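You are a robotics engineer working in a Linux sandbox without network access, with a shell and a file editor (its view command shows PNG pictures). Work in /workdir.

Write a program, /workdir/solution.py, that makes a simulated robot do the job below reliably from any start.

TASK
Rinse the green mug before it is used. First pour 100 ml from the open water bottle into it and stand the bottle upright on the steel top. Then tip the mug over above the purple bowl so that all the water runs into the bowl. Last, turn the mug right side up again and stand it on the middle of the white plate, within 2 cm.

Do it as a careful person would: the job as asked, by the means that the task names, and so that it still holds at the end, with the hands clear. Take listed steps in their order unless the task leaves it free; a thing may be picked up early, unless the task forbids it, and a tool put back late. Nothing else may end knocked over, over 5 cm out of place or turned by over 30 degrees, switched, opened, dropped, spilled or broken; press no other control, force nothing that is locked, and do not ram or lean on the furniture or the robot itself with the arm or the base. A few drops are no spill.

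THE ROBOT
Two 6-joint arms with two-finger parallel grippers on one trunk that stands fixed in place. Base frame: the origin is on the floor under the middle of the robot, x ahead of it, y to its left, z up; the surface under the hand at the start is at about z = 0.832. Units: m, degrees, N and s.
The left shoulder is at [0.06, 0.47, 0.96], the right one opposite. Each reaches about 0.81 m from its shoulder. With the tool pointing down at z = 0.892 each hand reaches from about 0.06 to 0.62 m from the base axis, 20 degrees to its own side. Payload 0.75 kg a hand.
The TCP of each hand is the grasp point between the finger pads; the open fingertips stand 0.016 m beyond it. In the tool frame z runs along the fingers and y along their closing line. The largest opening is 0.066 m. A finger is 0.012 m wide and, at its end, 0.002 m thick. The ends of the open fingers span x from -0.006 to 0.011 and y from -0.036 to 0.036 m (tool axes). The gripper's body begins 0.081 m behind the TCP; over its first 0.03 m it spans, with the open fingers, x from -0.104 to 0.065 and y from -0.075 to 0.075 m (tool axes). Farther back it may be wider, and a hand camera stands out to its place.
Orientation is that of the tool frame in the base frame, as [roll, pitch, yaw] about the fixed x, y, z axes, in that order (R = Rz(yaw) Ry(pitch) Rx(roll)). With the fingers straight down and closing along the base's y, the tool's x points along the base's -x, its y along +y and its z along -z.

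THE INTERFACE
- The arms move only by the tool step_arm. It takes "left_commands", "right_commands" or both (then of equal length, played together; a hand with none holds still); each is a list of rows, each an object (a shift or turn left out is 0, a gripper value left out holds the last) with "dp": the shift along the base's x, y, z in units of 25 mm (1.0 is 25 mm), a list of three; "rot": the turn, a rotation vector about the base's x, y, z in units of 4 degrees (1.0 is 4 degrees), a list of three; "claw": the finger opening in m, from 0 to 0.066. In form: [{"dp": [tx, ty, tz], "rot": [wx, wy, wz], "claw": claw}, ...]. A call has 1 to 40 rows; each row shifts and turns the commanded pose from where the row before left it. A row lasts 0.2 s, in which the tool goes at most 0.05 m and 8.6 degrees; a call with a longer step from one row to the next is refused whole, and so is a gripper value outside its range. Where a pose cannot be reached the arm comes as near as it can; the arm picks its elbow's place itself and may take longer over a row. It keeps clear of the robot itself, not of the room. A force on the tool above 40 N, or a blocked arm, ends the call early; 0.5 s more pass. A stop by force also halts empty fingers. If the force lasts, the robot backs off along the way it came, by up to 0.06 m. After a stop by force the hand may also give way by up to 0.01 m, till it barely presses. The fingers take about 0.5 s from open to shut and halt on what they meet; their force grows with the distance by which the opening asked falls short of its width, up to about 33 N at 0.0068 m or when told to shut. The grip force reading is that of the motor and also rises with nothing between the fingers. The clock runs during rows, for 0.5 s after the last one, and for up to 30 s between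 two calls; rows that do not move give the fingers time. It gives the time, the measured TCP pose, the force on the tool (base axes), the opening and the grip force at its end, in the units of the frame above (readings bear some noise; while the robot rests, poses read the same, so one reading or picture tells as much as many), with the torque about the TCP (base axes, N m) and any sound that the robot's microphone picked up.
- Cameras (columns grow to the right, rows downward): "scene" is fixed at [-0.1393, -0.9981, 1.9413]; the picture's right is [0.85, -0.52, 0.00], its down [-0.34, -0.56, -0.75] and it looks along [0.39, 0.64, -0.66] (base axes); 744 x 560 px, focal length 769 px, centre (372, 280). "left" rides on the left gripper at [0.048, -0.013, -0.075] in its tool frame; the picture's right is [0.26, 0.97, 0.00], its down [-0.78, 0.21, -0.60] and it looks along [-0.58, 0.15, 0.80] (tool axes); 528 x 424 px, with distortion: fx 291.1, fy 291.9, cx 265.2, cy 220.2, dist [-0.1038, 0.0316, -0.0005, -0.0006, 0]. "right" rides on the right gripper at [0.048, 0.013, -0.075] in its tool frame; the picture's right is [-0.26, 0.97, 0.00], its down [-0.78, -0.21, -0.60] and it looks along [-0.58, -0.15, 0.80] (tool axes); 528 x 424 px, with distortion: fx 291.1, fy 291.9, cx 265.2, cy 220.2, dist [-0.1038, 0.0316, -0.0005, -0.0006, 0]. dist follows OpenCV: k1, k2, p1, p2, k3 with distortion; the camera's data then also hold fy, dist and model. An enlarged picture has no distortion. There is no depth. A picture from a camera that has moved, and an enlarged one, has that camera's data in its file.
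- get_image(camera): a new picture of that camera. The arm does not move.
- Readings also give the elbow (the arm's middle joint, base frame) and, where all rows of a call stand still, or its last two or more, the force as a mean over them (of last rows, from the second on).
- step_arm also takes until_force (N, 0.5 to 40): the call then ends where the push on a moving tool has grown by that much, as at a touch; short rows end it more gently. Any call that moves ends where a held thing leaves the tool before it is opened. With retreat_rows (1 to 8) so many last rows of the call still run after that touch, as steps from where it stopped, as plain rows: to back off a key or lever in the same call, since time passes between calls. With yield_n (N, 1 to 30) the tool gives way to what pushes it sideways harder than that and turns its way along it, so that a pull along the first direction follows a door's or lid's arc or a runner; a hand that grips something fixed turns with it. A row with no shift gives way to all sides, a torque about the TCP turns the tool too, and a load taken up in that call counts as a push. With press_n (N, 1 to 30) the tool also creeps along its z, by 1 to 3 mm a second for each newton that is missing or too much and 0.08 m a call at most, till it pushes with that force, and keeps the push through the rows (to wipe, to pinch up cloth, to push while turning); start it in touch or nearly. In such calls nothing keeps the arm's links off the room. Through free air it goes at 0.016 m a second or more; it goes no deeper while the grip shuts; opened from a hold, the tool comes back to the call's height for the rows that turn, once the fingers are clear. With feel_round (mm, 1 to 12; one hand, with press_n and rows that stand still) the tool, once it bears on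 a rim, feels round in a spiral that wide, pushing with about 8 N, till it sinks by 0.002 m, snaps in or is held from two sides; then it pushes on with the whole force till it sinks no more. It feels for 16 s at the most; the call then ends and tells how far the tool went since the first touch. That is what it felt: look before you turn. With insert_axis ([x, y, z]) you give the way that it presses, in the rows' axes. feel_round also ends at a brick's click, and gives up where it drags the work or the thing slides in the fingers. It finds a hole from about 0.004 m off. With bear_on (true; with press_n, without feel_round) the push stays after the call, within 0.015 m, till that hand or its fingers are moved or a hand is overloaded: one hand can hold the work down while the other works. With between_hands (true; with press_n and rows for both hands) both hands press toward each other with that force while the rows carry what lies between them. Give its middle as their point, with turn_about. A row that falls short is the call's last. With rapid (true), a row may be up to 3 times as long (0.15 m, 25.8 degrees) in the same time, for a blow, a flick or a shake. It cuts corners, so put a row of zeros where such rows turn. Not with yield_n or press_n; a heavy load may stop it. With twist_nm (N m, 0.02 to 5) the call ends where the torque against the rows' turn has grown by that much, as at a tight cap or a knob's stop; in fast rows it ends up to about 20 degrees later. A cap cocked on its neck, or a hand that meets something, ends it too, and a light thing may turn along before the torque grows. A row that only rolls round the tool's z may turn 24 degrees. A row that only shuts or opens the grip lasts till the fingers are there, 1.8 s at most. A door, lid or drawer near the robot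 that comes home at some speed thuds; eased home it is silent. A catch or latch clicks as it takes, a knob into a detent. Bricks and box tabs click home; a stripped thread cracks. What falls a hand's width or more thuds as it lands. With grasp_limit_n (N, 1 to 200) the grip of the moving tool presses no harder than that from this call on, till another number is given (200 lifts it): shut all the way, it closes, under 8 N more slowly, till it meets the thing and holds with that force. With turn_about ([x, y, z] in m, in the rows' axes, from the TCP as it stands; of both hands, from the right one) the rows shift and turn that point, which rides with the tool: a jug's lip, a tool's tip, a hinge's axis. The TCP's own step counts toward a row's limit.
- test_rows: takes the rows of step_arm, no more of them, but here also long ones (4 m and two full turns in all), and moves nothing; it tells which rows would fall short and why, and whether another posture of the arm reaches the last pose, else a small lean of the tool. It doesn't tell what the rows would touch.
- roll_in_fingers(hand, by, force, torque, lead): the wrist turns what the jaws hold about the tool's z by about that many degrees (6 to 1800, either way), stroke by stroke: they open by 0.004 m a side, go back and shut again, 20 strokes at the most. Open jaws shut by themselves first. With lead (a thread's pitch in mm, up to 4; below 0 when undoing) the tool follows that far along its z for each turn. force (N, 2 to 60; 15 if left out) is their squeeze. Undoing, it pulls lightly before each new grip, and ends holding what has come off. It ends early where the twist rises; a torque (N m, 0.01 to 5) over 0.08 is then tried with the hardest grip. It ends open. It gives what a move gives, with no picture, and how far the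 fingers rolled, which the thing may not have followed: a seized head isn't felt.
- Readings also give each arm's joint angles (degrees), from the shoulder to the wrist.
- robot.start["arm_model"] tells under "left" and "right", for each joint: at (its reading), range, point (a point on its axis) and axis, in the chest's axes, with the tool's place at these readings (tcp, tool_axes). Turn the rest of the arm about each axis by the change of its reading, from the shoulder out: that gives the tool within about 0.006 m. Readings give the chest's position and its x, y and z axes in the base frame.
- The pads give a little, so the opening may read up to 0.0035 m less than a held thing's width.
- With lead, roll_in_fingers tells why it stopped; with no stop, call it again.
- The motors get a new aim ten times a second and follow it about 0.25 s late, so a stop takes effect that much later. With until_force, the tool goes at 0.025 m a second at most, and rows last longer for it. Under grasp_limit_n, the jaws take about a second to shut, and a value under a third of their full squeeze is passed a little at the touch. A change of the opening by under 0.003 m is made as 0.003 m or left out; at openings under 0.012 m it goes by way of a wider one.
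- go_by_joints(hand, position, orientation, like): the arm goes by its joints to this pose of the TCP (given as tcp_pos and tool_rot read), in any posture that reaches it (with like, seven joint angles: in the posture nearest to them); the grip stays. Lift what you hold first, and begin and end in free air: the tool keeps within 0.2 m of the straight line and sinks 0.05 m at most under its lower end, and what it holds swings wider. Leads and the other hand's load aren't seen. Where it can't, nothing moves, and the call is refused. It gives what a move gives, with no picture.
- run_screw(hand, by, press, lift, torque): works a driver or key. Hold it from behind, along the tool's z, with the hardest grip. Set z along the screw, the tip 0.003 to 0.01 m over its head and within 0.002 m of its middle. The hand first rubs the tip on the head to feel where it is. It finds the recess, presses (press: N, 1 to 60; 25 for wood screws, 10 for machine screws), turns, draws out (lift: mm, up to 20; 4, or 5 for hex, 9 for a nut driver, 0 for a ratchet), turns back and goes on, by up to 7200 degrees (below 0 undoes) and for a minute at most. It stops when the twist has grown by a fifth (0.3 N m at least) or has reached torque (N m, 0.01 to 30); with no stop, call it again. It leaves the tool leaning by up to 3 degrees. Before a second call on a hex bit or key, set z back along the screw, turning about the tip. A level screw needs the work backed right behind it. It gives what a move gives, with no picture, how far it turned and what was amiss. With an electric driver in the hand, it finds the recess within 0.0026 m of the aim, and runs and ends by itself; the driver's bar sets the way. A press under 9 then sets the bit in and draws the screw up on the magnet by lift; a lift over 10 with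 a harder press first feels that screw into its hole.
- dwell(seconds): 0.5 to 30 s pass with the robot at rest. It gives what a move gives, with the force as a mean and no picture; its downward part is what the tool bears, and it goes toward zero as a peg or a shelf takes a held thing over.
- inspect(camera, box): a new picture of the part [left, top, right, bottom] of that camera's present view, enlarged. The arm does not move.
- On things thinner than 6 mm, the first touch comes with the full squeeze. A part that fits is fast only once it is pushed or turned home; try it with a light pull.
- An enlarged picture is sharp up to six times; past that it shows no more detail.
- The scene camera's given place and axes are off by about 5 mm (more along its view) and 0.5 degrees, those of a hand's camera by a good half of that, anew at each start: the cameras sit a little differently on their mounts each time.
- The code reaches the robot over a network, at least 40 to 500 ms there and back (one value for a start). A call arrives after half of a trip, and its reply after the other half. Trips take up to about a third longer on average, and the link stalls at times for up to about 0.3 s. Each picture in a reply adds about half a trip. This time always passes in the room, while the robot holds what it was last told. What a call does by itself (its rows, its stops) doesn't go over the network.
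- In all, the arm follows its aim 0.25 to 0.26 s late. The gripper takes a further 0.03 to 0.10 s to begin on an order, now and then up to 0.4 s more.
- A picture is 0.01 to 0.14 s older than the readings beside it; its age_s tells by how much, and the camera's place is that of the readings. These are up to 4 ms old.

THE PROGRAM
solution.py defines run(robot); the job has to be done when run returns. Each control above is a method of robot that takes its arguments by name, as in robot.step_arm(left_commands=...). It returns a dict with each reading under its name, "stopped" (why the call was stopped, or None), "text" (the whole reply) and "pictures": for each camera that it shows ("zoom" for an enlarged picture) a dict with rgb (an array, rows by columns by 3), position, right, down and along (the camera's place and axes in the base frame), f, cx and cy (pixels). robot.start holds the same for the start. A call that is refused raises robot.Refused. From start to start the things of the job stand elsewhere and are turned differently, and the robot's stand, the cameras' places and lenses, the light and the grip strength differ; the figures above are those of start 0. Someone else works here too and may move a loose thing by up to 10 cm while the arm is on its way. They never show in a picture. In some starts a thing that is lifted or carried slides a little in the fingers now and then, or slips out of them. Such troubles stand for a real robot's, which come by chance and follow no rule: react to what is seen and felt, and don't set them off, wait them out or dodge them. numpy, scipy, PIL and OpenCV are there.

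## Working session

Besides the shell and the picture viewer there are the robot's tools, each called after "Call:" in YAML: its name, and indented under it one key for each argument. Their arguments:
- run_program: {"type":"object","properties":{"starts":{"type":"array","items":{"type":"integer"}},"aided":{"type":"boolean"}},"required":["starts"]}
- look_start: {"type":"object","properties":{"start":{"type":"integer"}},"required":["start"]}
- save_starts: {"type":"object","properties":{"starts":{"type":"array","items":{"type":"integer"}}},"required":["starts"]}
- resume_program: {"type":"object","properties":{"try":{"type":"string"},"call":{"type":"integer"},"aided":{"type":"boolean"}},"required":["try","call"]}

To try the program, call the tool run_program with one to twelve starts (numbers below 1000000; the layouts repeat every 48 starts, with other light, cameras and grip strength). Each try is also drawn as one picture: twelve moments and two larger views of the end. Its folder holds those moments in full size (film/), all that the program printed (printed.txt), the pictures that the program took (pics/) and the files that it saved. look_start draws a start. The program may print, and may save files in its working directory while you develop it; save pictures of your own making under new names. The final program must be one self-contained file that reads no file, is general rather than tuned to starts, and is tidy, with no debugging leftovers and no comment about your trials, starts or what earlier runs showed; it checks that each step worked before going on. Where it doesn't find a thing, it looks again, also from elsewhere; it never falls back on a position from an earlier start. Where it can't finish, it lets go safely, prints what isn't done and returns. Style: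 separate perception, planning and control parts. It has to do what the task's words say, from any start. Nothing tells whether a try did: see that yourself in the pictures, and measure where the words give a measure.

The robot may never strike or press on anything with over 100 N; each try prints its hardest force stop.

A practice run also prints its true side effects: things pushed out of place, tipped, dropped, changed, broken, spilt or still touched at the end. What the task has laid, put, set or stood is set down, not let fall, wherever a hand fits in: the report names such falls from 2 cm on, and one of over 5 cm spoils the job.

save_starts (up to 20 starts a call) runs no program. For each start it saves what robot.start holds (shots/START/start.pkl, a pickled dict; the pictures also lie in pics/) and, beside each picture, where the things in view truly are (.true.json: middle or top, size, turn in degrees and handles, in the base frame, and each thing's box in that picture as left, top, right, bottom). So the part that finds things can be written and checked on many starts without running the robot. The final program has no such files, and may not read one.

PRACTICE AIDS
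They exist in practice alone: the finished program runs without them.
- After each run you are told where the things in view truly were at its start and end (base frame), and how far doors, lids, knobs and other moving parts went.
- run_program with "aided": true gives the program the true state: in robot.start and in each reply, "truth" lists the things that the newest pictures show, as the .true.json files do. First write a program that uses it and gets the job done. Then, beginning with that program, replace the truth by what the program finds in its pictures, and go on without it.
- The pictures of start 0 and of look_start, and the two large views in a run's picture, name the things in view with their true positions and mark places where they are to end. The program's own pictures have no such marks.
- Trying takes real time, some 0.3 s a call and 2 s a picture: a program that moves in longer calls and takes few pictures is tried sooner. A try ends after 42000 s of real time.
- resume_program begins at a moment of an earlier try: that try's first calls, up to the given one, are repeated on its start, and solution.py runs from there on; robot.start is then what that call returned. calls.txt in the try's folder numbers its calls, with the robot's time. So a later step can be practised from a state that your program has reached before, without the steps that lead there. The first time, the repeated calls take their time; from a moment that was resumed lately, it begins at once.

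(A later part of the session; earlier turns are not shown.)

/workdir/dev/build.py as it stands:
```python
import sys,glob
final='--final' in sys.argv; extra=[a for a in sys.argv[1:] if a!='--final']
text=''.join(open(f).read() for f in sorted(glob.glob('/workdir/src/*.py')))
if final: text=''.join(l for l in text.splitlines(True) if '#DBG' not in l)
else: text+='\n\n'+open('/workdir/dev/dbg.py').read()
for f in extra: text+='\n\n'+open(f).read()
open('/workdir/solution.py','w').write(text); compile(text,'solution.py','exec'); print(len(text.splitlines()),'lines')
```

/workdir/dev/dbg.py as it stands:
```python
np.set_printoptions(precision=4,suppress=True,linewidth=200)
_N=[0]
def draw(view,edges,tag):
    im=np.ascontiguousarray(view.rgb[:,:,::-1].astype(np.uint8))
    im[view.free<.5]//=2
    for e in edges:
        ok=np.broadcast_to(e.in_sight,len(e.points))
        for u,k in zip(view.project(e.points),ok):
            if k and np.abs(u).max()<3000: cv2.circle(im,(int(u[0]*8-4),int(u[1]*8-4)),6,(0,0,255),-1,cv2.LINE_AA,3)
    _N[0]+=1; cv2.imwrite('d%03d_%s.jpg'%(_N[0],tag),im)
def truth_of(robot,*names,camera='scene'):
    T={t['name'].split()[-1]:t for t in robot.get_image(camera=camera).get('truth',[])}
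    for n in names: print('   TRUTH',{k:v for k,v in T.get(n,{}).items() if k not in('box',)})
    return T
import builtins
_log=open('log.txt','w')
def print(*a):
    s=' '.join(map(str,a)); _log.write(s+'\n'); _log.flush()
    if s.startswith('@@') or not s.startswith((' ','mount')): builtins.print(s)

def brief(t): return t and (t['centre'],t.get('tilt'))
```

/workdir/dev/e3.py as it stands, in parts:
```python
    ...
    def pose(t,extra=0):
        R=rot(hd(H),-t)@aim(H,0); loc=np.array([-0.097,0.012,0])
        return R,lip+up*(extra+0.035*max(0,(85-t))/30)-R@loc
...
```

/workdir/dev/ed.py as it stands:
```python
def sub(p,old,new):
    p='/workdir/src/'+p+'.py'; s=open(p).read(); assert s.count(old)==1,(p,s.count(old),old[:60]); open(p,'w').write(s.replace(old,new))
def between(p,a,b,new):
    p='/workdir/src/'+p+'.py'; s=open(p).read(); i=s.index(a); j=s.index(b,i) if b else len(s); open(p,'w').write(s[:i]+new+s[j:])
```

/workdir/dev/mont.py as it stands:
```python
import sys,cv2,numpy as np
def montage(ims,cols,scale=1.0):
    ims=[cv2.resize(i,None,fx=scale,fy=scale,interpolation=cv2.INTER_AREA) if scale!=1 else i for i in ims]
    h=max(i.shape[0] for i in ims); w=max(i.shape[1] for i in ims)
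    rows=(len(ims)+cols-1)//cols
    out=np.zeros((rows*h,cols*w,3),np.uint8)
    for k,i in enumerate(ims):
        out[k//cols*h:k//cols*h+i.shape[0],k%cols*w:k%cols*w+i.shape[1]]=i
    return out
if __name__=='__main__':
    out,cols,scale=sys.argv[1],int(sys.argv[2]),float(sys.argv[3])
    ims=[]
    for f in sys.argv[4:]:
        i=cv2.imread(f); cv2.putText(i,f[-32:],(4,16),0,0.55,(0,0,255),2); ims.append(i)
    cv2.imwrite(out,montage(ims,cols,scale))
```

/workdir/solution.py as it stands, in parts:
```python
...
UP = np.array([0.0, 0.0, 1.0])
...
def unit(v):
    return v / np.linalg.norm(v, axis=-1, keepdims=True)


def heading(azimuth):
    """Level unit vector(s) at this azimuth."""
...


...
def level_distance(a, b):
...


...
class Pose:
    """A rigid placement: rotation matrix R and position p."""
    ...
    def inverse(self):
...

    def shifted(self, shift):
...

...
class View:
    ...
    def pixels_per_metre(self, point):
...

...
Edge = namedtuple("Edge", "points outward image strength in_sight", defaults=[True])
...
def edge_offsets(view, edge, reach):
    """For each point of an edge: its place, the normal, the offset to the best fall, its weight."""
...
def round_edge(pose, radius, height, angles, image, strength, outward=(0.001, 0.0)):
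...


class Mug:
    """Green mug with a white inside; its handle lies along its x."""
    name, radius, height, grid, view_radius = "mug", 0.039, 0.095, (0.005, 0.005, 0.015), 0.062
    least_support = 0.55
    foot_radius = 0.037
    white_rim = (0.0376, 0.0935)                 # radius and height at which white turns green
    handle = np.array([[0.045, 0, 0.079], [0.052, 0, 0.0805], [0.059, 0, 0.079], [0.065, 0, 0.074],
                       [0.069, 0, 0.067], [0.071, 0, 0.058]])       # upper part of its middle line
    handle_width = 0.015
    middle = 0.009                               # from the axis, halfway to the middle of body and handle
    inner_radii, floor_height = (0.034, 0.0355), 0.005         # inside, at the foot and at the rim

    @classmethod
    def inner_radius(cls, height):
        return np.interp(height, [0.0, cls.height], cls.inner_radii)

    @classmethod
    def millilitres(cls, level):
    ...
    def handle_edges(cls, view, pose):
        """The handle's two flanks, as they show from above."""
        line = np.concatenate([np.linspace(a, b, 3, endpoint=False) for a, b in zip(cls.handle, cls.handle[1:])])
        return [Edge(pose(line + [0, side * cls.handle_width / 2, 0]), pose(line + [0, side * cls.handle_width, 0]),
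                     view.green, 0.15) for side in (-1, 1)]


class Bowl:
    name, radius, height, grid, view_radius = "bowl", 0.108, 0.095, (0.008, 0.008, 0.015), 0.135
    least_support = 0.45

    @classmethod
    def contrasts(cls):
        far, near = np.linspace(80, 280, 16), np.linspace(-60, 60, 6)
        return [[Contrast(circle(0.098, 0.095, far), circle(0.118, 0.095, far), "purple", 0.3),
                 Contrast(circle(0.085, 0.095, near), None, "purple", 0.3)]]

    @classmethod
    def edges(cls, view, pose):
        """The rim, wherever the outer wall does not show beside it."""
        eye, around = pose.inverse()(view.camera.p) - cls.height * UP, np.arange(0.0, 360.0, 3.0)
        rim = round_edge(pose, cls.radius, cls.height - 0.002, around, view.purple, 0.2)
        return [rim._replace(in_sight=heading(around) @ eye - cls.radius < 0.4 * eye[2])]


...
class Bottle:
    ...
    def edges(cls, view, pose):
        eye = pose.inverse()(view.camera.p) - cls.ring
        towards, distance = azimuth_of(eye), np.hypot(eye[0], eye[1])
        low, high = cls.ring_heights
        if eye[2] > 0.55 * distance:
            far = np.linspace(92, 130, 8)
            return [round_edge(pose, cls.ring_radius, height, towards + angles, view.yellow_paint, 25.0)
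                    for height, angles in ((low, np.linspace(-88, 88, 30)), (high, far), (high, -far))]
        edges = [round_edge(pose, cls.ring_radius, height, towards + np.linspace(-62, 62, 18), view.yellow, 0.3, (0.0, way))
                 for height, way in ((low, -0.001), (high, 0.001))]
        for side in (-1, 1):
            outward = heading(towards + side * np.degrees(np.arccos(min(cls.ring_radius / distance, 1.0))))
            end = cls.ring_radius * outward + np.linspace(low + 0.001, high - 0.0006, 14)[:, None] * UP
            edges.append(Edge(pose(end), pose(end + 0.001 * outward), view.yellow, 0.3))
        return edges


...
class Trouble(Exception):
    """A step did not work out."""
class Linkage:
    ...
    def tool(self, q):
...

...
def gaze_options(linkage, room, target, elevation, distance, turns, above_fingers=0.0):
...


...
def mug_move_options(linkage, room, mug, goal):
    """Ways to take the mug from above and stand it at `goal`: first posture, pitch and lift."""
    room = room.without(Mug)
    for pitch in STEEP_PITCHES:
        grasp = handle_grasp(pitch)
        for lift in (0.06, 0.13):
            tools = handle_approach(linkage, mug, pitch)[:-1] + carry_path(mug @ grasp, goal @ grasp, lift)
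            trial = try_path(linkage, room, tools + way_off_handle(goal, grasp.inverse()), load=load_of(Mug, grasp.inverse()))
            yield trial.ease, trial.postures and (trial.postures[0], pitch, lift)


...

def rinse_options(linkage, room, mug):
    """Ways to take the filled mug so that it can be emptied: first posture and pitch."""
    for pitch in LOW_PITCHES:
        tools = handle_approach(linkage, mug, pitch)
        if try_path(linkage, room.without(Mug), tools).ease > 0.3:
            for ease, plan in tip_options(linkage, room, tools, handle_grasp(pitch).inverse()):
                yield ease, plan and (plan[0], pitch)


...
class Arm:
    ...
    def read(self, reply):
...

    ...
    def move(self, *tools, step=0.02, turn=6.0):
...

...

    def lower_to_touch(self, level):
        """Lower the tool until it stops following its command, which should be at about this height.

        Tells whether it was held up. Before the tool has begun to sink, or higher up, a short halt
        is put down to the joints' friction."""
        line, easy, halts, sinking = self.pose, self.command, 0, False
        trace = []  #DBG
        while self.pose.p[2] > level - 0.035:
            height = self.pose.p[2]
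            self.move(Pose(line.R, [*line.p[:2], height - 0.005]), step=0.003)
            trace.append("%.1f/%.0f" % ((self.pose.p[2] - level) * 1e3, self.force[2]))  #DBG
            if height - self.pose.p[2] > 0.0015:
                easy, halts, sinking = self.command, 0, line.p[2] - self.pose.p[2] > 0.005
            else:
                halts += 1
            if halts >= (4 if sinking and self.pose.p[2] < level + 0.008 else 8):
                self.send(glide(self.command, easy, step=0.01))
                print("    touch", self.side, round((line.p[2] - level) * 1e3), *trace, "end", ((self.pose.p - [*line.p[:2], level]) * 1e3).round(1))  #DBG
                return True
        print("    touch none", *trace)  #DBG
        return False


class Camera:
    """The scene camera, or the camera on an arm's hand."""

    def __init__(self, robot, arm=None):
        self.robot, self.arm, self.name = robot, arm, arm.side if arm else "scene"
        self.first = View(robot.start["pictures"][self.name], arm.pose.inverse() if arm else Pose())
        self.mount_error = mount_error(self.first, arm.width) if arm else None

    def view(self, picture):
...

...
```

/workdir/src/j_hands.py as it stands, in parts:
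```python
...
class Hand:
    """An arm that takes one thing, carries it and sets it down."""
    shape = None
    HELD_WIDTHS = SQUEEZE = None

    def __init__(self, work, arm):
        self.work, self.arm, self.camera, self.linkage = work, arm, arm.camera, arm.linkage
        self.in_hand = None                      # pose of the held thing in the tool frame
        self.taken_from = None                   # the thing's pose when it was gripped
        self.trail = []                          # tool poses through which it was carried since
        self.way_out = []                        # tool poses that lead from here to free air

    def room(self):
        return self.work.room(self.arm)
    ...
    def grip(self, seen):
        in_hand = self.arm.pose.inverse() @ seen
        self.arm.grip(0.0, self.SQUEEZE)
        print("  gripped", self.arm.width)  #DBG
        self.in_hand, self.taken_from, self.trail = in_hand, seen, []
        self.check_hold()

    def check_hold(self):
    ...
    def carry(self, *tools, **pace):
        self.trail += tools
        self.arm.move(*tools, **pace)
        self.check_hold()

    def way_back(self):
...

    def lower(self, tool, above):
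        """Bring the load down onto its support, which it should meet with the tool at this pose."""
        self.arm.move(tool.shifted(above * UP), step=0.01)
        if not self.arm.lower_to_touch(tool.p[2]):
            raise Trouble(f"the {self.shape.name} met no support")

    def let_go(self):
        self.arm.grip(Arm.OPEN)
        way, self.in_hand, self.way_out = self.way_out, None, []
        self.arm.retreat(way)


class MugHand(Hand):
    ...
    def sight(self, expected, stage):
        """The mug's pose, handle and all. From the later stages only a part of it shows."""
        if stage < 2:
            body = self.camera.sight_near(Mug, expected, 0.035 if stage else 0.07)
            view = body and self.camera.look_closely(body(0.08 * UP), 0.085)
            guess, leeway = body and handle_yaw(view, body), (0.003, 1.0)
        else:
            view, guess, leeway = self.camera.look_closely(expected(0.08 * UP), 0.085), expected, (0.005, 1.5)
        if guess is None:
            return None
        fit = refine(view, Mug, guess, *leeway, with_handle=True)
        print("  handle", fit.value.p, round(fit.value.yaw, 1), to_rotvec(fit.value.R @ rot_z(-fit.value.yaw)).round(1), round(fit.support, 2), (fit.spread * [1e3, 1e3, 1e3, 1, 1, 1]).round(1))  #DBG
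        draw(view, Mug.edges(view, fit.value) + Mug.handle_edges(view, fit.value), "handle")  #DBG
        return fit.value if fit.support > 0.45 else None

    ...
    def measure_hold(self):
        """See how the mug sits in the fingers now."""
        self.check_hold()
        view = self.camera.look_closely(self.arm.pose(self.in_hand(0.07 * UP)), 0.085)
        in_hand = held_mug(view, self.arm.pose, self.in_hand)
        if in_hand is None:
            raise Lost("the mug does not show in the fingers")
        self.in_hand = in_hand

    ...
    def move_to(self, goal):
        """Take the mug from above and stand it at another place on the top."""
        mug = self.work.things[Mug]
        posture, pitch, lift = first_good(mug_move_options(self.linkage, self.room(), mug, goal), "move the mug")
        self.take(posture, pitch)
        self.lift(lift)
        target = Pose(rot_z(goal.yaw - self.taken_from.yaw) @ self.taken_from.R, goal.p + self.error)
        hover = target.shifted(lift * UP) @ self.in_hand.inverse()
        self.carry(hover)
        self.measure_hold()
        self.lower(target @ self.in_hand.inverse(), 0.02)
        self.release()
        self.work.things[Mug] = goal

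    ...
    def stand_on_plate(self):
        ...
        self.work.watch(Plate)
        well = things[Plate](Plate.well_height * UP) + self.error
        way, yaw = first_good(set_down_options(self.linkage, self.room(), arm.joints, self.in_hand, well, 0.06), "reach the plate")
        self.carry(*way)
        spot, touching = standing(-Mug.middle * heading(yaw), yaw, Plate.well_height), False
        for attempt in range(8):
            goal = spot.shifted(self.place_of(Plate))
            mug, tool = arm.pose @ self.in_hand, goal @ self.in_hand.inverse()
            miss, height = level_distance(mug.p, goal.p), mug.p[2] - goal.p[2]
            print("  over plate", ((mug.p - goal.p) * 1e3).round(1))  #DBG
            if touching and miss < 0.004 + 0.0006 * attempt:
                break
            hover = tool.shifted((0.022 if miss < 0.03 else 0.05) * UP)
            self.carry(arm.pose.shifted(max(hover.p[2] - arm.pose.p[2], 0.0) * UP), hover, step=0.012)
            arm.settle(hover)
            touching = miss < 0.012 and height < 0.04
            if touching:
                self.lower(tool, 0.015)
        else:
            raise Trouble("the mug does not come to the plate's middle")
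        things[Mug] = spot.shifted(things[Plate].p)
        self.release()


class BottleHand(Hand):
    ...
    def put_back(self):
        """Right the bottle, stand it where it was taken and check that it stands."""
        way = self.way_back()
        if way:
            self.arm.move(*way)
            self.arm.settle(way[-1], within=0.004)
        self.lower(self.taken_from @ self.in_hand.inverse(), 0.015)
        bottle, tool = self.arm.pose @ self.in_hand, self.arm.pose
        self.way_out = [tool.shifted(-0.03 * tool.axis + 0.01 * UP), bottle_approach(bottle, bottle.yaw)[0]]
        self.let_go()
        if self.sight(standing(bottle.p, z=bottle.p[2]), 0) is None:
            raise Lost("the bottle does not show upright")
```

View /tmp/m1.png

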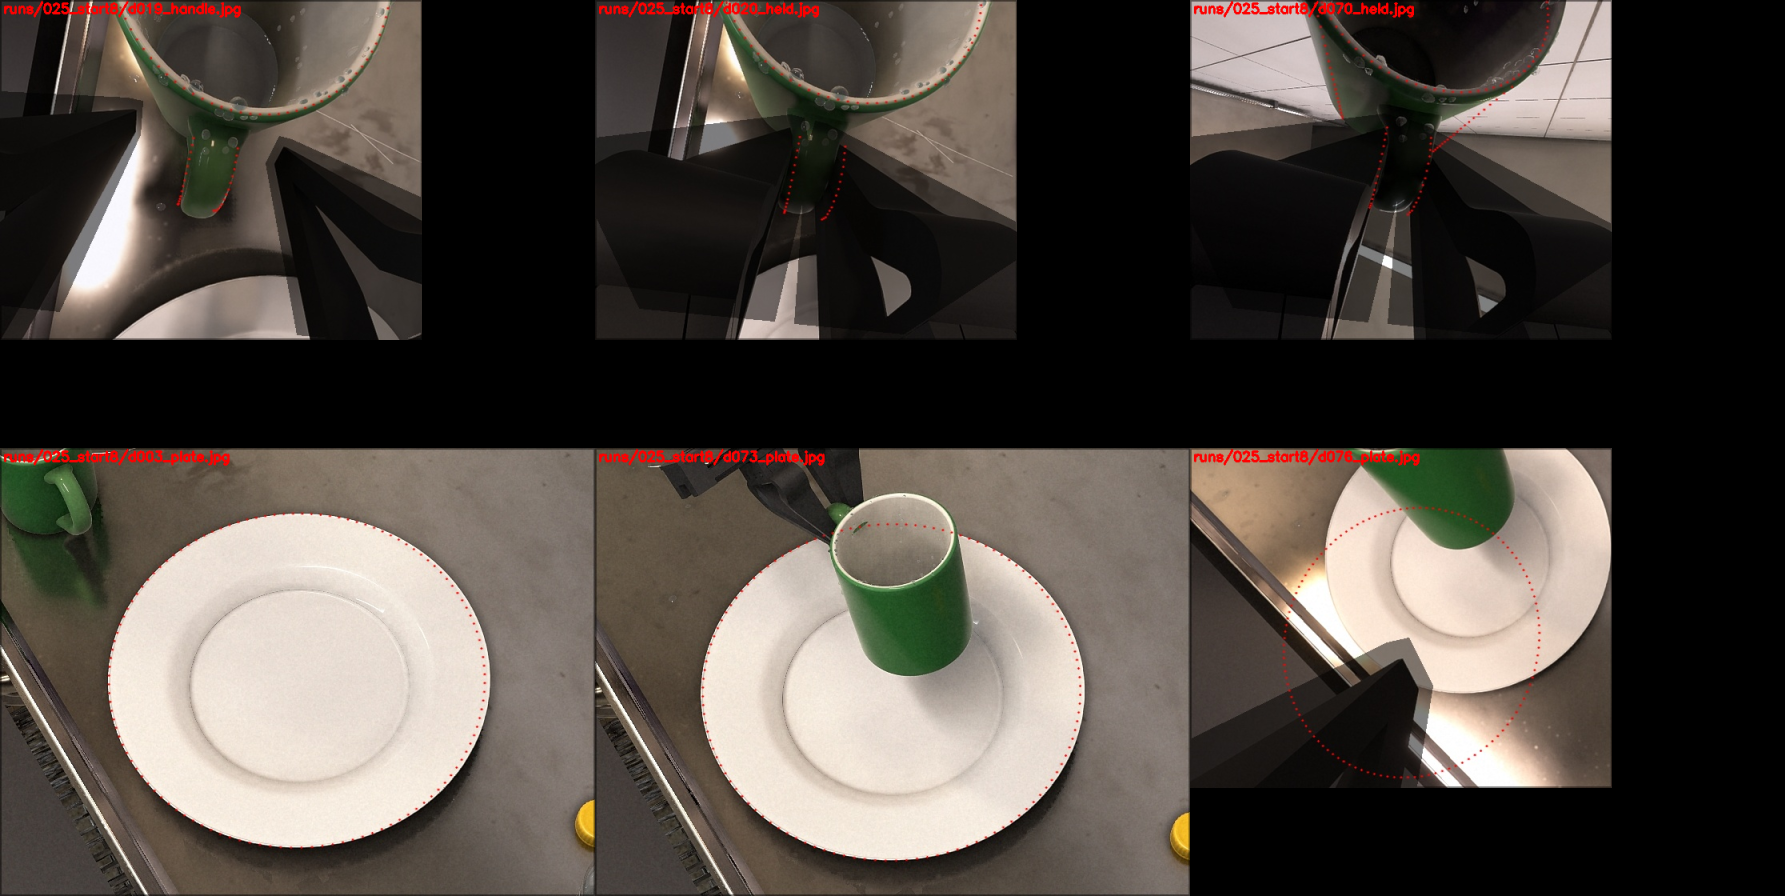

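```bash
cd /workdir && A=runs/026_start9; B=runs/026_start6; python3 dev/mont.py /tmp/m2.png 3 0.7 $A/d013_handle.jpg $A/d014_held.jpg $A/d015_held.jpg $B/d012_handle.jpg $B/d013_held.jpg $B/d014_held.jpg && echo ok
```

```text
ok
```

View /tmp/m2.png

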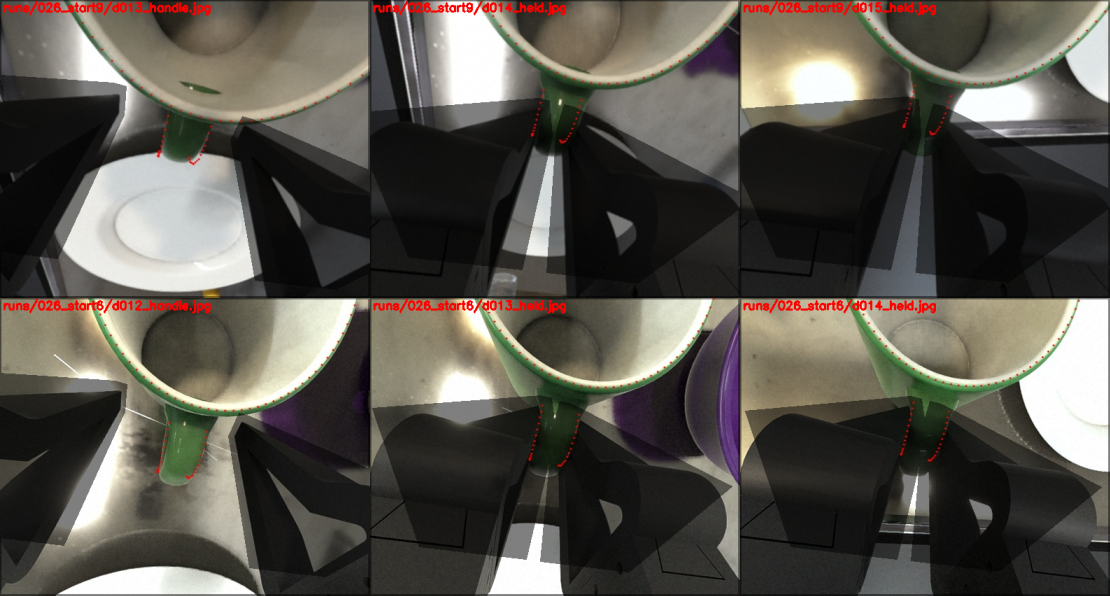

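```bash
cd /workdir && grep -n -B4 -A1 "gripped 0.0[56]" runs/025_start7/log.txt runs/026_start8/log.txt | cut -c1-140; grep -h "touch right" runs/025_start7/log.txt | cut -c1-80;  grep -h " aim" runs/026_start8/log.txt | head -4; grep -h " aim" runs/025_start7/log.txt | head -3; ls runs/026_start8/pics | head -30 | tr '\n' ' '; sed -n 1,25p dev/tools.py
```

```text
runs/025_start7/log.txt-46-    settled right [ 0.2 -0.4  0.8] 0.4 1 lead [-0.  -0.   0.3  0.4  0.1 -0.2]
runs/025_start7/log.txt-47-  aside [ 0.4315 -0.329   0.8337] [ 0.4294 -0.3315  0.8324] 0.79
runs/025_start7/log.txt-48-  stage 2 off [-0.2973  0.2302 -1.3173] 0.4
runs/025_start7/log.txt-49-    settled right [ 0.5  0.8 -0.2] 0.4 0 lead [ 0.   0.   0.3  0.4 -0.6  0.1]
runs/025_start7/log.txt:50:  gripped 0.0576
runs/025_start7/log.txt-51-  sight left mug 0.79 [0.3275 0.1765 0.802 ] fit [0.318  0.1824 0.8209] 4.3 1.0 [0.2 0.1 0.4 0.2 0.2 5.7]
--
runs/026_start8/log.txt-24-    settled right [-0.   0.5  1. ] 0.1 1 lead [-0.3 -0.1 -0.6 -0.2 -0.3 -0.1]
runs/026_start8/log.txt-25-  aside [ 0.4202 -0.3584  0.826 ] [ 0.419  -0.3566  0.8244] 0.86
runs/026_start8/log.txt-26-  stage 2 off [-0.4997  0.0071 -1.8127] 0.1
runs/026_start8/log.txt-27-    settled right [ 0.5 -1.9  0.4] 0.3 0 lead [ 0.3 -0.1 -0.1 -0.2  0.   0.2]
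runs/026_start8/log.txt:28:  gripped 0.0591
runs/026_start8/log.txt-29-  sight left mug 0 0.78 0.99 fit [0.2843 0.1862 0.8474] 1.0 0.93 0.4
    touch right [ 0.4313 -0.3294  0.9551] [ 3.5 -0.5 -5.6] stopped in row 8 (rig
    touch right [ 0.4321 -0.33    0.9556] [-0.9  1.3  3.5] stopped in row 2 (rig
  aim 45.0 [-21.9554  20.0419 -11.648 ]
  aim 45.0 [ 0.4143 -1.2994  0.2289]
  aim 56.5 [-0.3434 -0.866   0.2261]
  aim 73.8 [ 0.2635 -0.3992 -0.4424]
  aim 45.0 [10.8479 -4.512  -8.8335]
  aim 45.0 [ 1.4037 -1.0743 -1.1286]
  aim 54.0 [-0.6149  0.058  -0.6636]
000_left.json 000_left.png 000_right.json 000_right.png 000_scene.json 000_scene.png 001_scene.json 001_scene.png 002_zoom.json 002_zoom.png 003_scene.json 003_scene.png 004_zoom.json 004_zoom.png 005_scene.json 005_scene.png 006_zoom.json 006_zoom.png 007_scene.json 007_scene.png 008_zoom.json 008_zoom.png 009_scene.json 009_scene.png 011_left.json 011_left.png 012_zoom.json 012_zoom.png 013_zoom.json 013_zoom.png import json,cv2,numpy as np,sys
sys.path.insert(0,'/workdir/dev')
from lib0 import project
from mont import montage
def load(f):
    c=json.load(open(f[:-4]+'.json')); c={k:(np.array(v) if isinstance(v,list) else v) for k,v in c.items()}
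    c['rgb']=cv2.imread(f)[:,:,::-1].copy(); return c
def facing(c,foot,hw=0.05,z0=-0.02,z1=0.23,res=0.00025):
    foot=np.array(foot,float); d=foot-c['position']; d[2]=0; d/=np.linalg.norm(d); s=np.array([d[1],-d[0],0])
    U,Z=np.meshgrid(np.arange(-hw,hw,res),np.arange(z1,z0,-res))
    P=foot+U[...,None]*s+Z[...,None]*np.array([0,0,1.]); uv=project(c,P.reshape(-1,3)).reshape(*U.shape,2).astype(np.float32)
    im=cv2.remap(c['rgb'][:,:,::-1].copy(),uv[...,0]-.5,uv[...,1]-.5,cv2.INTER_CUBIC)
    for z in np.arange(0,z1,0.01):
        v=int((z1-z)/res); cv2.line(im,(0,v),(25,v),(0,0,255),1); cv2.line(im,(im.shape[1]-25,v),(im.shape[1],v),(0,0,255),1);cv2.putText(im,'%d'%round(z*1000),(2,v-2),0,0.4,(0,255,255),1)
    for u in np.arange(-hw,hw,0.01):
        for z in np.arange(0,z1,0.01): cv2.circle(im,(int(round((u+hw)/res)),int((z1-z)/res)),1,(0,0,255),-1)
    return im
```

```bash
cd /workdir && ls runs/026_start8/film; python3 -c "
import cv2,glob
f=sorted(glob.glob('runs/026_start8/film/*.png')); print(cv2.imread(f[0]).shape)"; python3 dev/mont.py /tmp/m3.png 3 0.7 $(ls runs/026_start8/film/*.png | sed -n 3,8p)
```

```text
00_0s.png
01_3s.png
02_12s.png
03_32s.png
04_61s.png
05_82s.png
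06_104s.png
07_129s.png
08_150s.png
09_157s.png
10_182s.png
11_208s.png
(400, 640, 3)
```

View /tmp/m3.png

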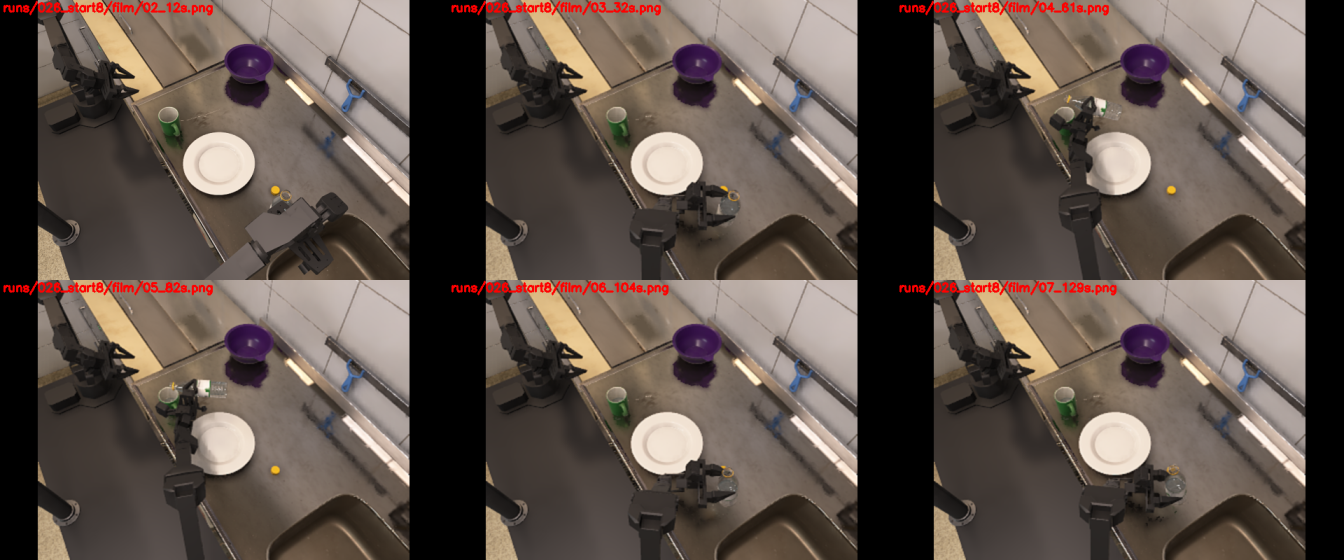

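```bash
cd /workdir && python3 - <<'EOF'
import sys; sys.path.insert(0,'dev')
from ed import *
between('h_arm','    def lower_to_touch(','class Camera','''    def lower_to_touch(self, goal):
        """Lower the tool until it is held up, which should be at about this pose. Tells whether it was.

        The force reading includes the joints' friction, so it is compared with that of the first,
        free part of the way down."""
        def sink(depth):
            self.move(Pose(goal.R, [*goal.p[:2], self.pose.p[2] - depth]), step=0.005)
            trace.append("%.0f/%.1f" % ((self.pose.p[2] - goal.p[2]) * 1e3, self.force[2]))  #DBG

        trace = []  #DBG
        top = self.pose.p[2]
        for _ in range(5):
            if self.pose.p[2] > top - 0.007:
                sink(0.008)
        free = [self.force[2]]
        for _ in range(30):
            sink(0.004)
            height, push = self.pose.p[2] - goal.p[2], self.force[2] - np.median(free)
            if push > np.interp(height, [0.0, 0.025], [3.0, 6.0]):
                print("    touch", self.side, round((top - goal.p[2]) * 1e3), *trace, "end", ((self.pose.p - goal.p) * 1e3).round(1))  #DBG
                return True
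            if height < -0.045:
                break
            free.append(self.force[2])
        print("    touch none", *trace)  #DBG
        return False


''')
between('j_hands','    def lower(self','    def let_go','''    def lower(self, tool):
        """Bring the load down onto its support, which it should meet with the tool at this pose."""
        self.arm.move(tool.shifted(self.HOVER * UP), step=0.01)
        track(self, "hover")  #DBG
        if not self.arm.lower_to_touch(tool):
            raise Trouble(f"the {self.shape.name} met no support")
        track(self, "down")  #DBG

''')
sub('j_hands','''    HELD_WIDTHS = SQUEEZE = None
''','''    HELD_WIDTHS = SQUEEZE = None
    HOVER = 0.04                                 # height from which a load is felt down
''')
s=open('src/j_hands.py').read()
s=s.replace('.inverse(), 0.02)','.inverse())').replace('.inverse(), 0.015)','.inverse())').replace('self.lower(tool, 0.015)','self.lower(tool)')
s=s.replace('(0.022 if miss < 0.03 else 0.05) * UP','self.HOVER * UP').replace('touching = miss < 0.012 and height < 0.04','touching = miss < 0.012')
s=s.replace('miss, height = level_distance(mug.p, goal.p), mug.p[2] - goal.p[2]','miss = level_distance(mug.p, goal.p)')
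s=s.replace('''        self.arm.move(*tools, **pace)
''','''        self.arm.move(*tools, **pace)
        track(self, "carry")  #DBG
''').replace('''in_hand, seen, []
''','''in_hand, seen, []
        track(self, "grip")  #DBG
''')
s=s.replace('''0.07 * UP)), 0.085)
''','''0.07 * UP)), 0.085)
        view.hidden = ()                         # the handle lies in front of the fingers
''')
open('src/j_hands.py','w').write(s)
between('d_shapes','''        """The handle's two flanks''','class Bowl','''        """The handle's two flanks and its outer end, as they show from above."""
        line = np.concatenate([np.linspace(a, b, 3, endpoint=False) for a, b in zip(cls.handle, cls.handle[1:])])
        edges = [Edge(pose(line + [0, side * cls.handle_width / 2, 0]), pose(line + [0, side * cls.handle_width, 0]),
                      view.green, 0.15) for side in (-1, 1)]
        rays = (cls.handle - pose.inverse()(view.camera.p)) * [1, 0, 1]
        last = np.argmax(np.arctan2(rays[:, 0], -rays[:, 2]))
        outward = unit(np.cross(rays[last], [0, 1, 0]))
        end = cls.handle[last] + cls.handle_depth / 2 * outward + np.linspace([0, -0.002, 0], [0, 0.002, 0], 12)
        return edges + [Edge(pose(end), pose(end + 0.001 * outward), view.green, 0.15)]


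''')
sub('d_shapes','    handle_width = 0.015\n','    handle_width, handle_depth = 0.015, 0.010\n')
between('d_shapes','''        if eye[2] > 0.55 * distance:''',None,'''        steep, far = bool(eye[2] > 0.55 * distance), np.linspace(92, 130, 8)
        from_above = [round_edge(pose, cls.ring_radius, height, towards + angles, view.yellow_paint, 25.0)
                      for height, angles in ((low, np.linspace(-88, 88, 30)), (high, far), (high, -far))]
        from_aside = [round_edge(pose, cls.ring_radius, height, towards + np.linspace(-62, 62, 18), view.yellow, 0.3, (0.0, way))
                      for height, way in ((low, -0.001), (high, 0.001))]
        for side in (-1, 1):
            outward = heading(towards + side * np.degrees(np.arccos(min(cls.ring_radius / distance, 1.0))))
            end = cls.ring_radius * outward + np.linspace(low + 0.001, high - 0.0006, 14)[:, None] * UP
            from_aside.append(Edge(pose(end), pose(end + 0.001 * outward), view.yellow, 0.3))
        return ([edge._replace(in_sight=steep) for edge in from_above]
                + [edge._replace(in_sight=not steep) for edge in from_aside])
''')
sub('g_plan','''def rinse_options(''','''def witness_options(linkage, room, target):
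    """Postures from which a free hand's camera sees the other hand bring the mug to `target`."""
    for elevation, distance in ((58.0, 0.42), (48.0, 0.50), (42.0, 0.60)):
        yield from gaze_options(linkage, room, target, elevation, distance, (0.0, 20.0, -20.0), above_fingers=22.0)


def rinse_options(''')
sub('j_hands','''        draw(view, Mug.edges(view, fit.value) + Mug.handle_edges''','''        print("    end", stage, end_offset(view, fit.value))  #DBG
        draw(view, Mug.edges(view, fit.value) + Mug.handle_edges''')
s=open('dev/dbg.py').read()
s+='''
def end_offset(view,pose):
    out=[]
    for e in Mug.handle_edges(view,pose):
        uv,n,o,w,seen=edge_offsets(view,e,14); out+=[np.median(o)/view.pixels_per_metre(e.points[0])*1e3,w.mean()]
    return np.round(out,1)
def track(hand,tag):
    if 'truth' not in hand.arm.robot.start or hand.in_hand is None: return
    t=truth_of(hand.arm.robot,camera=hand.arm.side).get(hand.shape.name)
    if t is None: return print('    track',tag,'unseen')
    P=hand.arm.pose@hand.in_hand; c=P([0.019,0,0.0475] if hand.shape is Mug else [0,0,0.1065])
    print('    track',hand.shape.name,tag,round(hand.arm.time),'err',((np.array(t['centre'])-c)*1e3).round(0),'tilt',t.get('tilt',0),round(P.tilt),'z',t['centre'][2],'w',hand.arm.width)
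'''
open('dev/dbg.py','w').write(s)
EOF
python3 -m pyflakes --version 2>/dev/null; python3 dev/build.py; cat > dev/lint.py <<'EOF'
import ast,builtins,sys,re
src=open('/workdir/solution.py').read(); t=ast.parse(src)
defined=set(dir(builtins)); used=set(); attrs=set(); defs=set()
for n in ast.walk(t):
    if isinstance(n,ast.Name): (used if isinstance(n.ctx,ast.Load) else defined).add(n.id)
    elif isinstance(n,(ast.FunctionDef,ast.ClassDef)): defined.add(n.name); defs.add(n.name)
    elif isinstance(n,ast.arg): defined.add(n.arg)
    elif isinstance(n,ast.alias): defined.add((n.asname or n.name).split('.')[0]); defs.add((n.asname or n.name).split('.')[0])
    elif isinstance(n,ast.ExceptHandler) and n.name: defined.add(n.name)
print('undefined',used-defined)
names=(defined-set(dir(builtins)))|{n.attr for n in ast.walk(t) if isinstance(n,ast.Attribute) and isinstance(n.ctx,ast.Store)}
print('once',[n for n in names if len(re.findall(r'\b'+n+r'\b',src))<2])
EOF
python3 dev/lint.py
```

```text
1869 lines
undefined set()
once ['__matmul__', '__call__']
```

Call:
run_program:
  starts: [8,6,9,10]
  aided: true

```text
start 8: the program ran to its end; ended at 236 s after 219 calls; force stops 0; side effects: none; picture: runs/027_start8/film.png
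truly, at the start (base frame, m): sparkling water bottle middle [0.421, -0.334, 0.938], turned 98.0 degrees; mug middle [0.287, 0.18, 0.879], turned -90.0 degrees; steel draining top top [0.54, -0.01, 0.832], turned -90.0 degrees; purple mixing bowl middle [0.724, 0.272, 0.879], turned -99.0 degrees; dinner plate middle [0.364, -0.049, 0.844], turned 7.0 degrees; lid middle [0.48, -0.25, 0.838], turned -90.0 degrees
truly, at the end (base frame, m): sparkling water bottle middle [0.425, -0.337, 0.938], turned 85.0 degrees; mug middle [0.366, -0.038, 0.886], turned 147.0 degrees; steel draining top top [0.54, -0.01, 0.832], turned -90.0 degrees; purple mixing bowl middle [0.724, 0.272, 0.879], turned -99.0 degrees; dinner plate middle [0.364, -0.049, 0.844], turned 7.0 degrees; lid middle [0.48, -0.25, 0.838], turned -90.0 degrees
@@ measured 90.1 0.173 29.48
@@ measured 97.5 0.174 31.47
@@ tipped 141 ([0.721, 0.313, 1.123], 139)
@@ off 7.8
The job is done.

start 6: the program ran to its end; ended at 234 s after 260 calls; force stops 0; side effects: none; picture: runs/027_start6/film.png
truly, at the start (base frame, m): sparkling water bottle middle [0.371, -0.415, 0.938], turned 77.0 degrees; mug middle [0.403, 0.18, 0.879], turned -90.0 degrees; steel draining top top [0.54, -0.06, 0.832], turned -90.0 degrees; purple mixing bowl middle [0.615, 0.241, 0.879], turned 106.0 degrees; dinner plate middle [0.43, -0.092, 0.844], turned 19.0 degrees; lid middle [0.48, -0.3, 0.838], turned -90.0 degrees
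truly, at the end (base frame, m): sparkling water bottle middle [0.371, -0.415, 0.938], turned 78.0 degrees; mug middle [0.424, -0.087, 0.886], turned 151.0 degrees; steel draining top top [0.54, -0.06, 0.832], turned -90.0 degrees; purple mixing bowl middle [0.615, 0.241, 0.879], turned 106.0 degrees; dinner plate middle [0.43, -0.092, 0.844], turned 19.0 degrees; lid middle [0.48, -0.3, 0.838], turned -90.0 degrees
@@ measured 94.0 0.165 30.52
@@ measured 97.1 0.165 31.36
@@ tipped 140 ([0.603, 0.24, 1.086], 142)
@@ off 4.4
The job is done.

start 9: the program ran to its end; ended at 526 s after 377 calls; force stops 0; side effects: none; picture: runs/027_start9/film.png
truly, at the start (base frame, m): sparkling water bottle middle [0.335, -0.413, 0.938], turned 90.0 degrees; mug middle [0.33, 0.098, 0.879], turned -90.0 degrees; steel draining top top [0.54, -0.06, 0.832], turned -90.0 degrees; purple mixing bowl middle [0.567, 0.199, 0.879], turned -112.0 degrees; dinner plate middle [0.37, -0.113, 0.844], turned -90.0 degrees; lid middle [0.48, -0.3, 0.838], turned -90.0 degrees
truly, at the end (base frame, m): sparkling water bottle middle [0.323, -0.392, 0.938], turned 157.0 degrees; mug middle [0.312, 0.127, 0.879], turned 164.0 degrees; steel draining top top [0.54, -0.06, 0.832], turned -90.0 degrees; purple mixing bowl middle [0.567, 0.199, 0.879], turned -112.0 degrees; dinner plate middle [0.37, -0.113, 0.844], turned -90.0 degrees; lid middle [0.48, -0.3, 0.838], turned -90.0 degrees
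Trouble while trying to pour 100 ml into the mug: the bottle's mouth does not show
Trouble while trying to pour 100 ml into the mug: the bottle's mouth does not show
Trouble while trying to pour 100 ml into the mug: the bottle's mouth does not show
Trouble while trying to pour 100 ml into the mug: the bottle's mouth does not show
Trouble while trying to pour 100 ml into the mug: the bottle's mouth does not show
Not done: pour 100 ml into the mug; stand the bottle on the top; empty the mug into the bowl; stand the mug on the plate

start 10: the program ran to its end; ended at 583 s after 555 calls; force stops 0; side effects: none; picture: runs/027_start10/film.png
truly, at the start (base frame, m): sparkling water bottle middle [0.31, -0.385, 0.938], turned -94.0 degrees; mug middle [0.383, 0.303, 0.879], turned -90.0 degrees; purple mixing bowl middle [0.732, 0.21, 0.879], turned -154.0 degrees; dinner plate middle [0.43, -0.005, 0.844], turned 89.0 degrees; lid middle [0.48, -0.25, 0.838], turned -90.0 degrees
truly, at the end (base frame, m): sparkling water bottle middle [0.32, -0.385, 0.938], turned -83.0 degrees; mug middle [0.357, 0.224, 0.879], turned -96.0 degrees; purple mixing bowl middle [0.732, 0.21, 0.879], turned -154.0 degrees; dinner plate middle [0.43, -0.005, 0.844], turned 89.0 degrees; lid middle [0.48, -0.25, 0.838], turned -90.0 degrees
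Trouble while trying to pour 100 ml into the mug: the mug is not where it was
@@ measured 109.5 0.163 34.67
@@ tipped 140 ([0.703, 0.228, 1.112], 140)
Trouble while trying to stand the mug on the plate: the mug and the plate do not show together
Trouble while trying to stand the mug on the plate: the mug and the plate do not show together
Trouble while trying to stand the mug on the plate: the mug and the plate do not show together
Trouble while trying to stand the mug on the plate: the mug and the plate do not show together
Trouble while trying to stand the mug on the plate: the mug and the plate do not show together
Not done: stand the mug on the plate
```

```bash
cd /workdir && for s in 8 6 9 10; do echo == $s; grep -h "touch" runs/027_start$s/log.txt | head -4 | cut -c5-260; done; echo; for s in 8 9; do grep -h "track bottle\| aim 45" runs/027_start$s/log.txt | head -9|cut -c3-; done; grep -h "end [01]" runs/027_start*/log.txt | awk 'NR%5==0' | head -9; echo; grep -h "sight left bottle" runs/027_start9/log.txt | head -5; sed -n '/tipped/,/Trouble/p' runs/027_start10/log.txt | cut -c1-170
```

```text
== 8
touch right 41 32/3.2 28/3.7 23/3.3 20/2.8 16/3.4 11/0.7 8/2.3 5/4.2 5/8.4 end [1.2 0.6 4.8]
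touch left 42 35/0.9 38/-5.0 38/-3.5 37/0.5 30/2.1 27/2.9 21/3.0 17/0.1 15/4.1 11/3.2 7/3.0 3/3.2 -2/3.3 -5/3.8 -9/4.4 -13/3.0 -17/3.4 -20/-3.4 -24/2.6 -24/3.5 -27/7.3 end [ -1.1  -1.  -27.1]
== 6
touch left 47 39/4.2 35/3.2 31/4.3 27/4.4 23/4.0 20/3.9 15/4.6 12/4.9 7/3.2 4/2.9 1/7.1 -0/8.1 end [-0.3 -0.5 -0.1]
touch right 40 31/4.1 27/4.5 24/4.3 19/3.1 16/3.7 12/4.6 8/3.4 3/5.0 -1/4.5 -1/11.6 end [ 0.6  0.2 -0.8]
touch left 37 34/2.4 26/3.4 21/-1.1 18/4.0 15/2.8 9/1.6 5/1.3 1/3.4 1/3.6 1/5.6 -0/5.1 -0/11.6 end [ 0.1 -0.9 -0.2]
== 9
touch left 45 37/2.1 34/4.4 29/1.6 26/4.9 23/4.1 18/0.9 14/3.5 10/3.1 6/3.2 4/5.7 2/6.5 -2/6.6 end [-0.   0.2 -1.8]
touch right 44 35/3.7 30/3.9 27/3.5 23/1.9 19/3.9 15/3.3 11/3.6 7/2.1 3/3.5 -0/6.7 end [ 0.3  0.1 -0.3]
touch right 44 36/3.5 32/2.6 28/2.7 23/3.8 20/3.3 16/2.7 11/3.3 7/3.5 4/4.0 -0/6.8 end [ 0.   0.5 -0.4]
touch right 42 34/3.7 30/3.3 26/3.9 21/3.1 17/3.4 13/3.5 10/4.3 5/3.6 2/4.3 -0/9.0 end [-0.1 -0.4 -0.5]
== 10
touch right 39 31/4.3 27/3.9 23/3.3 19/3.2 14/3.6 10/3.6 6/3.5 2/3.2 0/11.7 end [1.6 0.7 0.2]
touch left 35 30/2.9 24/2.3 20/-3.3 17/2.6 12/0.0 9/2.6 4/-0.7 1/2.6 -1/8.1 end [ 0.7 -1.1 -1.3]
touch left 41 33/2.3 29/1.7 26/2.7 23/2.7 19/1.8 15/2.0 10/0.2 6/2.8 2/1.4 -2/6.1 end [-0.6  1.  -1.8]
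touch left 41 33/3.1 29/2.5 25/3.3 22/2.7 16/1.5 12/3.2 8/1.7 6/2.7 2/2.0 -0/2.1 -1/9.7 end [ 0.3 -0.7 -1.1]

  track bottle grip 32 err [ 4. 24.  9.] tilt 2 0 z 0.939 w 0.0587
  track bottle carry 34 err [ 4. 24. 11.] tilt 7 1 z 0.993 w 0.0585
  track bottle carry 42 err [-24.  22.  -3.] tilt 8 0 z 1.011 w 0.0585
  track bottle carry 47 err [-26.  22.   1.] tilt 51 44 z 0.992 w 0.0587
aim 45.0 [-21.2255  24.7769 -15.5534]
aim 45.0 [-0.9773  1.6     1.8548]
  track bottle hover 99 err [ 4. 24.  6.] tilt 7 0 z 0.978 w 0.0585
  track bottle down 108 err [ 4. 23.  4.] tilt 5 1 z 0.94 w 0.0585
  track bottle grip 90 err [-4. -5. -2.] tilt 1 0 z 0.939 w 0.0576
  track bottle carry 93 err [-4. -4. -3.] tilt 1 1 z 0.992 w 0.0566
  track bottle carry 101 err [ 6. -7. -1.] tilt 1 1 z 1.016 w 0.0566
  track bottle carry 106 err [ 6. -7. -2.] tilt 42 44 z 0.994 w 0.0568
  track bottle hover 115 err [-4. -5. -3.] tilt 1 1 z 0.982 w 0.0566
  track bottle down 127 err [-4. -5. -2.] tilt 1 0 z 0.939 w 0.0566
  track bottle grip 181 err [-2. -5. -1.] tilt 0 0 z 0.939 w 0.0574
  track bottle carry 184 err [-2. -4. -2.] tilt 1 1 z 0.992 w 0.0565
  track bottle carry 193 err [ 5. -5. -1.] tilt 3 0 z 1.015 w 0.0565
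    end 1 [-0.1  0.8 -0.   0.9  0.2  0.6]
    end 0 [ 2.4  0.8 -0.   1.  -0.3  0.7]
    end 0 [ 3.3  0.6 -0.2  0.9 -2.8  0.8]
    end 1 [-0.3  1.  -0.8  0.9  0.4  0.8]
    end 1 [-0.4  1.  -0.1  1.  -0.3  0.5]
    end 0 [-0.3  1.  -0.5  1.   0.1  1. ]

@@ tipped 140 ([0.703, 0.228, 1.112], 140)
    track mug carry 225 err [-1. -4. -2.] tilt 3 2 z 0.993 w 0.0086
  held [0.69, 0.63, 0.64, 0.54, 0.53, 0.63, 0.61, 0.67, 0.61, 0.37] 0.69 [ 0.1 -0.3  0.3] [ 1.6 -0.1 -0.3]
  sight scene plate 0 0.98 1.0 fit [ 0.406  -0.0029  0.8477] 0.1 1.0 1.3
    plan look at the plate 4.39
    plan reach the plate 0.64
    track mug carry 234 err [-2. -7. -1.] tilt 2 2 z 0.963 w 0.0086
  held [0.8, 0.75, 0.8, 0.71, 0.52, 0.74, 0.72, 0.8, 0.72, 0.42] 0.8 [-0.1  0.4 -0.2] [-0.8 -0.5 -1.3]
  sight right plate 0 0.78 0.86 fit [0.4465 0.0013 0.8475] 3.5 0.85 0.9
  sight right mug 0 0.3 0.25 fit [ 0.4021 -0.1106  0.958 ] 10.8 0.11 3.7
  sight scene plate 0 0.34 0.61 fit [ 0.4058 -0.0028  0.848 ] 0.2 0.56 1.4
  sight scene mug 0 0.34 0.15 fit [0.3472 0.0291 0.9208] 2.2 0.09 14.9
    plan look at the plate 4.39
  sight right plate 0 0.79 0.86 fit [0.4465 0.0013 0.8472] 3.4 0.85 1.0
  sight right mug 0 0.29 0.27 fit [ 0.4025 -0.1041  0.9523] 12.4 0.11 3.9
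  sight scene plate 0 0.33 0.62 fit [ 0.4058 -0.0028  0.8479] 0.2 0.56 1.4
  sight scene mug 0 0.34 0.15 fit [0.3472 0.029  0.9208] 2.2 0.09 14.8
Trouble while trying to stand the mug on the plate: the mug and the plate do not show together
```

```bash
cd /workdir && sed -n '/tipped/,$p' runs/027_start8/log.txt | grep -v "held\|settled\|touch" | cut -c1-150; ls runs/027_start9/pics/*left.png | tr '\n' ' ' | sed 's/runs.027_start9.pics.//g' | cut -c1-400; echo; awk '$2>100 && $2<112' runs/027_start9/calls.txt | tr '\n' ';'; awk '$2>232 && $2<241' runs/027_start10/calls.txt | tr '\n' ';'
```

```text
@@ tipped 141 ([0.721, 0.313, 1.123], 139)
    track mug carry 174 err [-2.  6. -7.] tilt 5 2 z 1.0 w 0.0092
  sight scene plate 0 0.99 1.0 fit [ 0.3746 -0.0518  0.8495] 0.2 1.0 0.8
    plan look at the plate 4.26
    plan reach the plate 1.09
    track mug carry 184 err [-2. 14. -8.] tilt 14 2 z 0.96 w 0.0089
  sight right plate 0 0.81 0.88 fit [ 0.347  -0.0279  0.8603] 6.4 0.87 0.5
  sight scene plate 0 0.62 0.69 fit [ 0.3746 -0.0518  0.8494] 0.2 0.66 1.1
  sight scene mug 0 0.73 0.76 fit [ 0.359  -0.0498  0.9344] 13.0 0.81 1.7
  over plate [-20.5  11.1  70.5]
    track mug carry 190 err [ 8. 11. -5.] tilt 3 0 z 0.928 w 0.009
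  sight right plate 0 0.8 0.84 fit [ 0.3469 -0.0285  0.8598] 5.5 0.84 0.6
  sight right mug 0 0.61 0.76 fit [ 0.3569 -0.0404  0.8815] 10.4 0.58 1.4
  over plate [ 0.4 -6.2 14.1]
    track mug carry 194 err [  1.  11. -11.] tilt 10 1 z 0.949 w 0.009
    track mug hover 197 err [  1.  11. -12.] tilt 9 1 z 0.959 w 0.009
    track mug down 218 err [  3.  12. -10.] tilt 7 0 z 0.892 w 0.009
  sight right plate 0 0.8 0.81 fit [ 0.3471 -0.0277  0.8603] 6.5 0.78 0.5
  sight right mug 0 0.73 0.93 fit [ 0.357  -0.0297  0.8741] 12.9 0.9 0.6
  over plate [0.9 3.6 5.7]
  sight right plate 0 0.83 0.92 fit [ 0.3471 -0.0277  0.86  ] 6.4 0.86 0.5
  sight right mug 0 0.65 0.94 fit [ 0.3634 -0.0322  0.8697] 5.7 0.91 0.6
@@ off 7.8
The job is done.
000_left.png 016_left.png 021_left.png 026_left.png 037_left.png 040_left.png 044_left.png 047_left.png 063_left.png 090_left.png 098_left.png 138_left.png 163_left.png 171_left.png 208_left.png 233_left.png 241_left.png 281_left.png 307_left.png 314_left.png 352_left.png 378_left.png 385_left.png 

79 101.1 s step_arm;80 101.5 s get_image;81 102.1 s inspect;82 105.9 s step_arm;83 106.3 s get_image;84 106.8 s get_image;222 233.8 s step_arm;223 234.0 s get_image;224 234.4 s inspect;225 234.9 s get_image;226 235.4 s inspect;227 235.8 s get_image;228 236.2 s inspect;229 236.5 s get_image;230 236.9 s inspect;231 237.3 s get_image;232 237.7 s inspect;233 238.8 s go_by_joints;234 239.1 s get_image;235 239.5 s inspect;236 239.9 s get_image;237 240.3 s inspect;238 240.7 s get_image;
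```

```bash
cd /workdir && ls runs/027_start9/pics | grep "^0[89].*png\|^1[0-4].*png" | tr '\n' ' '; echo; ls runs/027_start10/pics | grep "right.png" | tr '\n' ' '; echo; ls runs/027_start8/pics | grep "right.png" | tr '\n' ' '
```

```text
080_zoom.png 083_zoom.png 087_right.png 089_right.png 090_left.png 091_zoom.png 094_right.png 095_zoom.png 097_right.png 098_left.png 103_right.png 116_right.png 120_zoom.png 128_scene.png 129_zoom.png 130_scene.png 131_zoom.png 132_scene.png 133_zoom.png 134_scene.png 135_zoom.png 136_scene.png 138_left.png 139_zoom.png 140_zoom.png 142_scene.png 143_zoom.png 144_scene.png 145_zoom.png 146_scene.png 147_zoom.png 
000_right.png 075_right.png 078_right.png 083_right.png 086_right.png 168_right.png 179_right.png 226_right.png 228_right.png 250_right.png 252_right.png 259_right.png 261_right.png 335_right.png 337_right.png 341_right.png 343_right.png 409_right.png 411_right.png 415_right.png 417_right.png 486_right.png 488_right.png 492_right.png 494_right.png 556_right.png 558_right.png 562_right.png 564_right.png 
000_right.png 038_right.png 040_right.png 046_right.png 049_right.png 112_right.png 124_right.png 186_right.png 188_right.png 196_right.png 198_right.png 231_right.png 234_right.png 238_right.png 240_right.png 
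```

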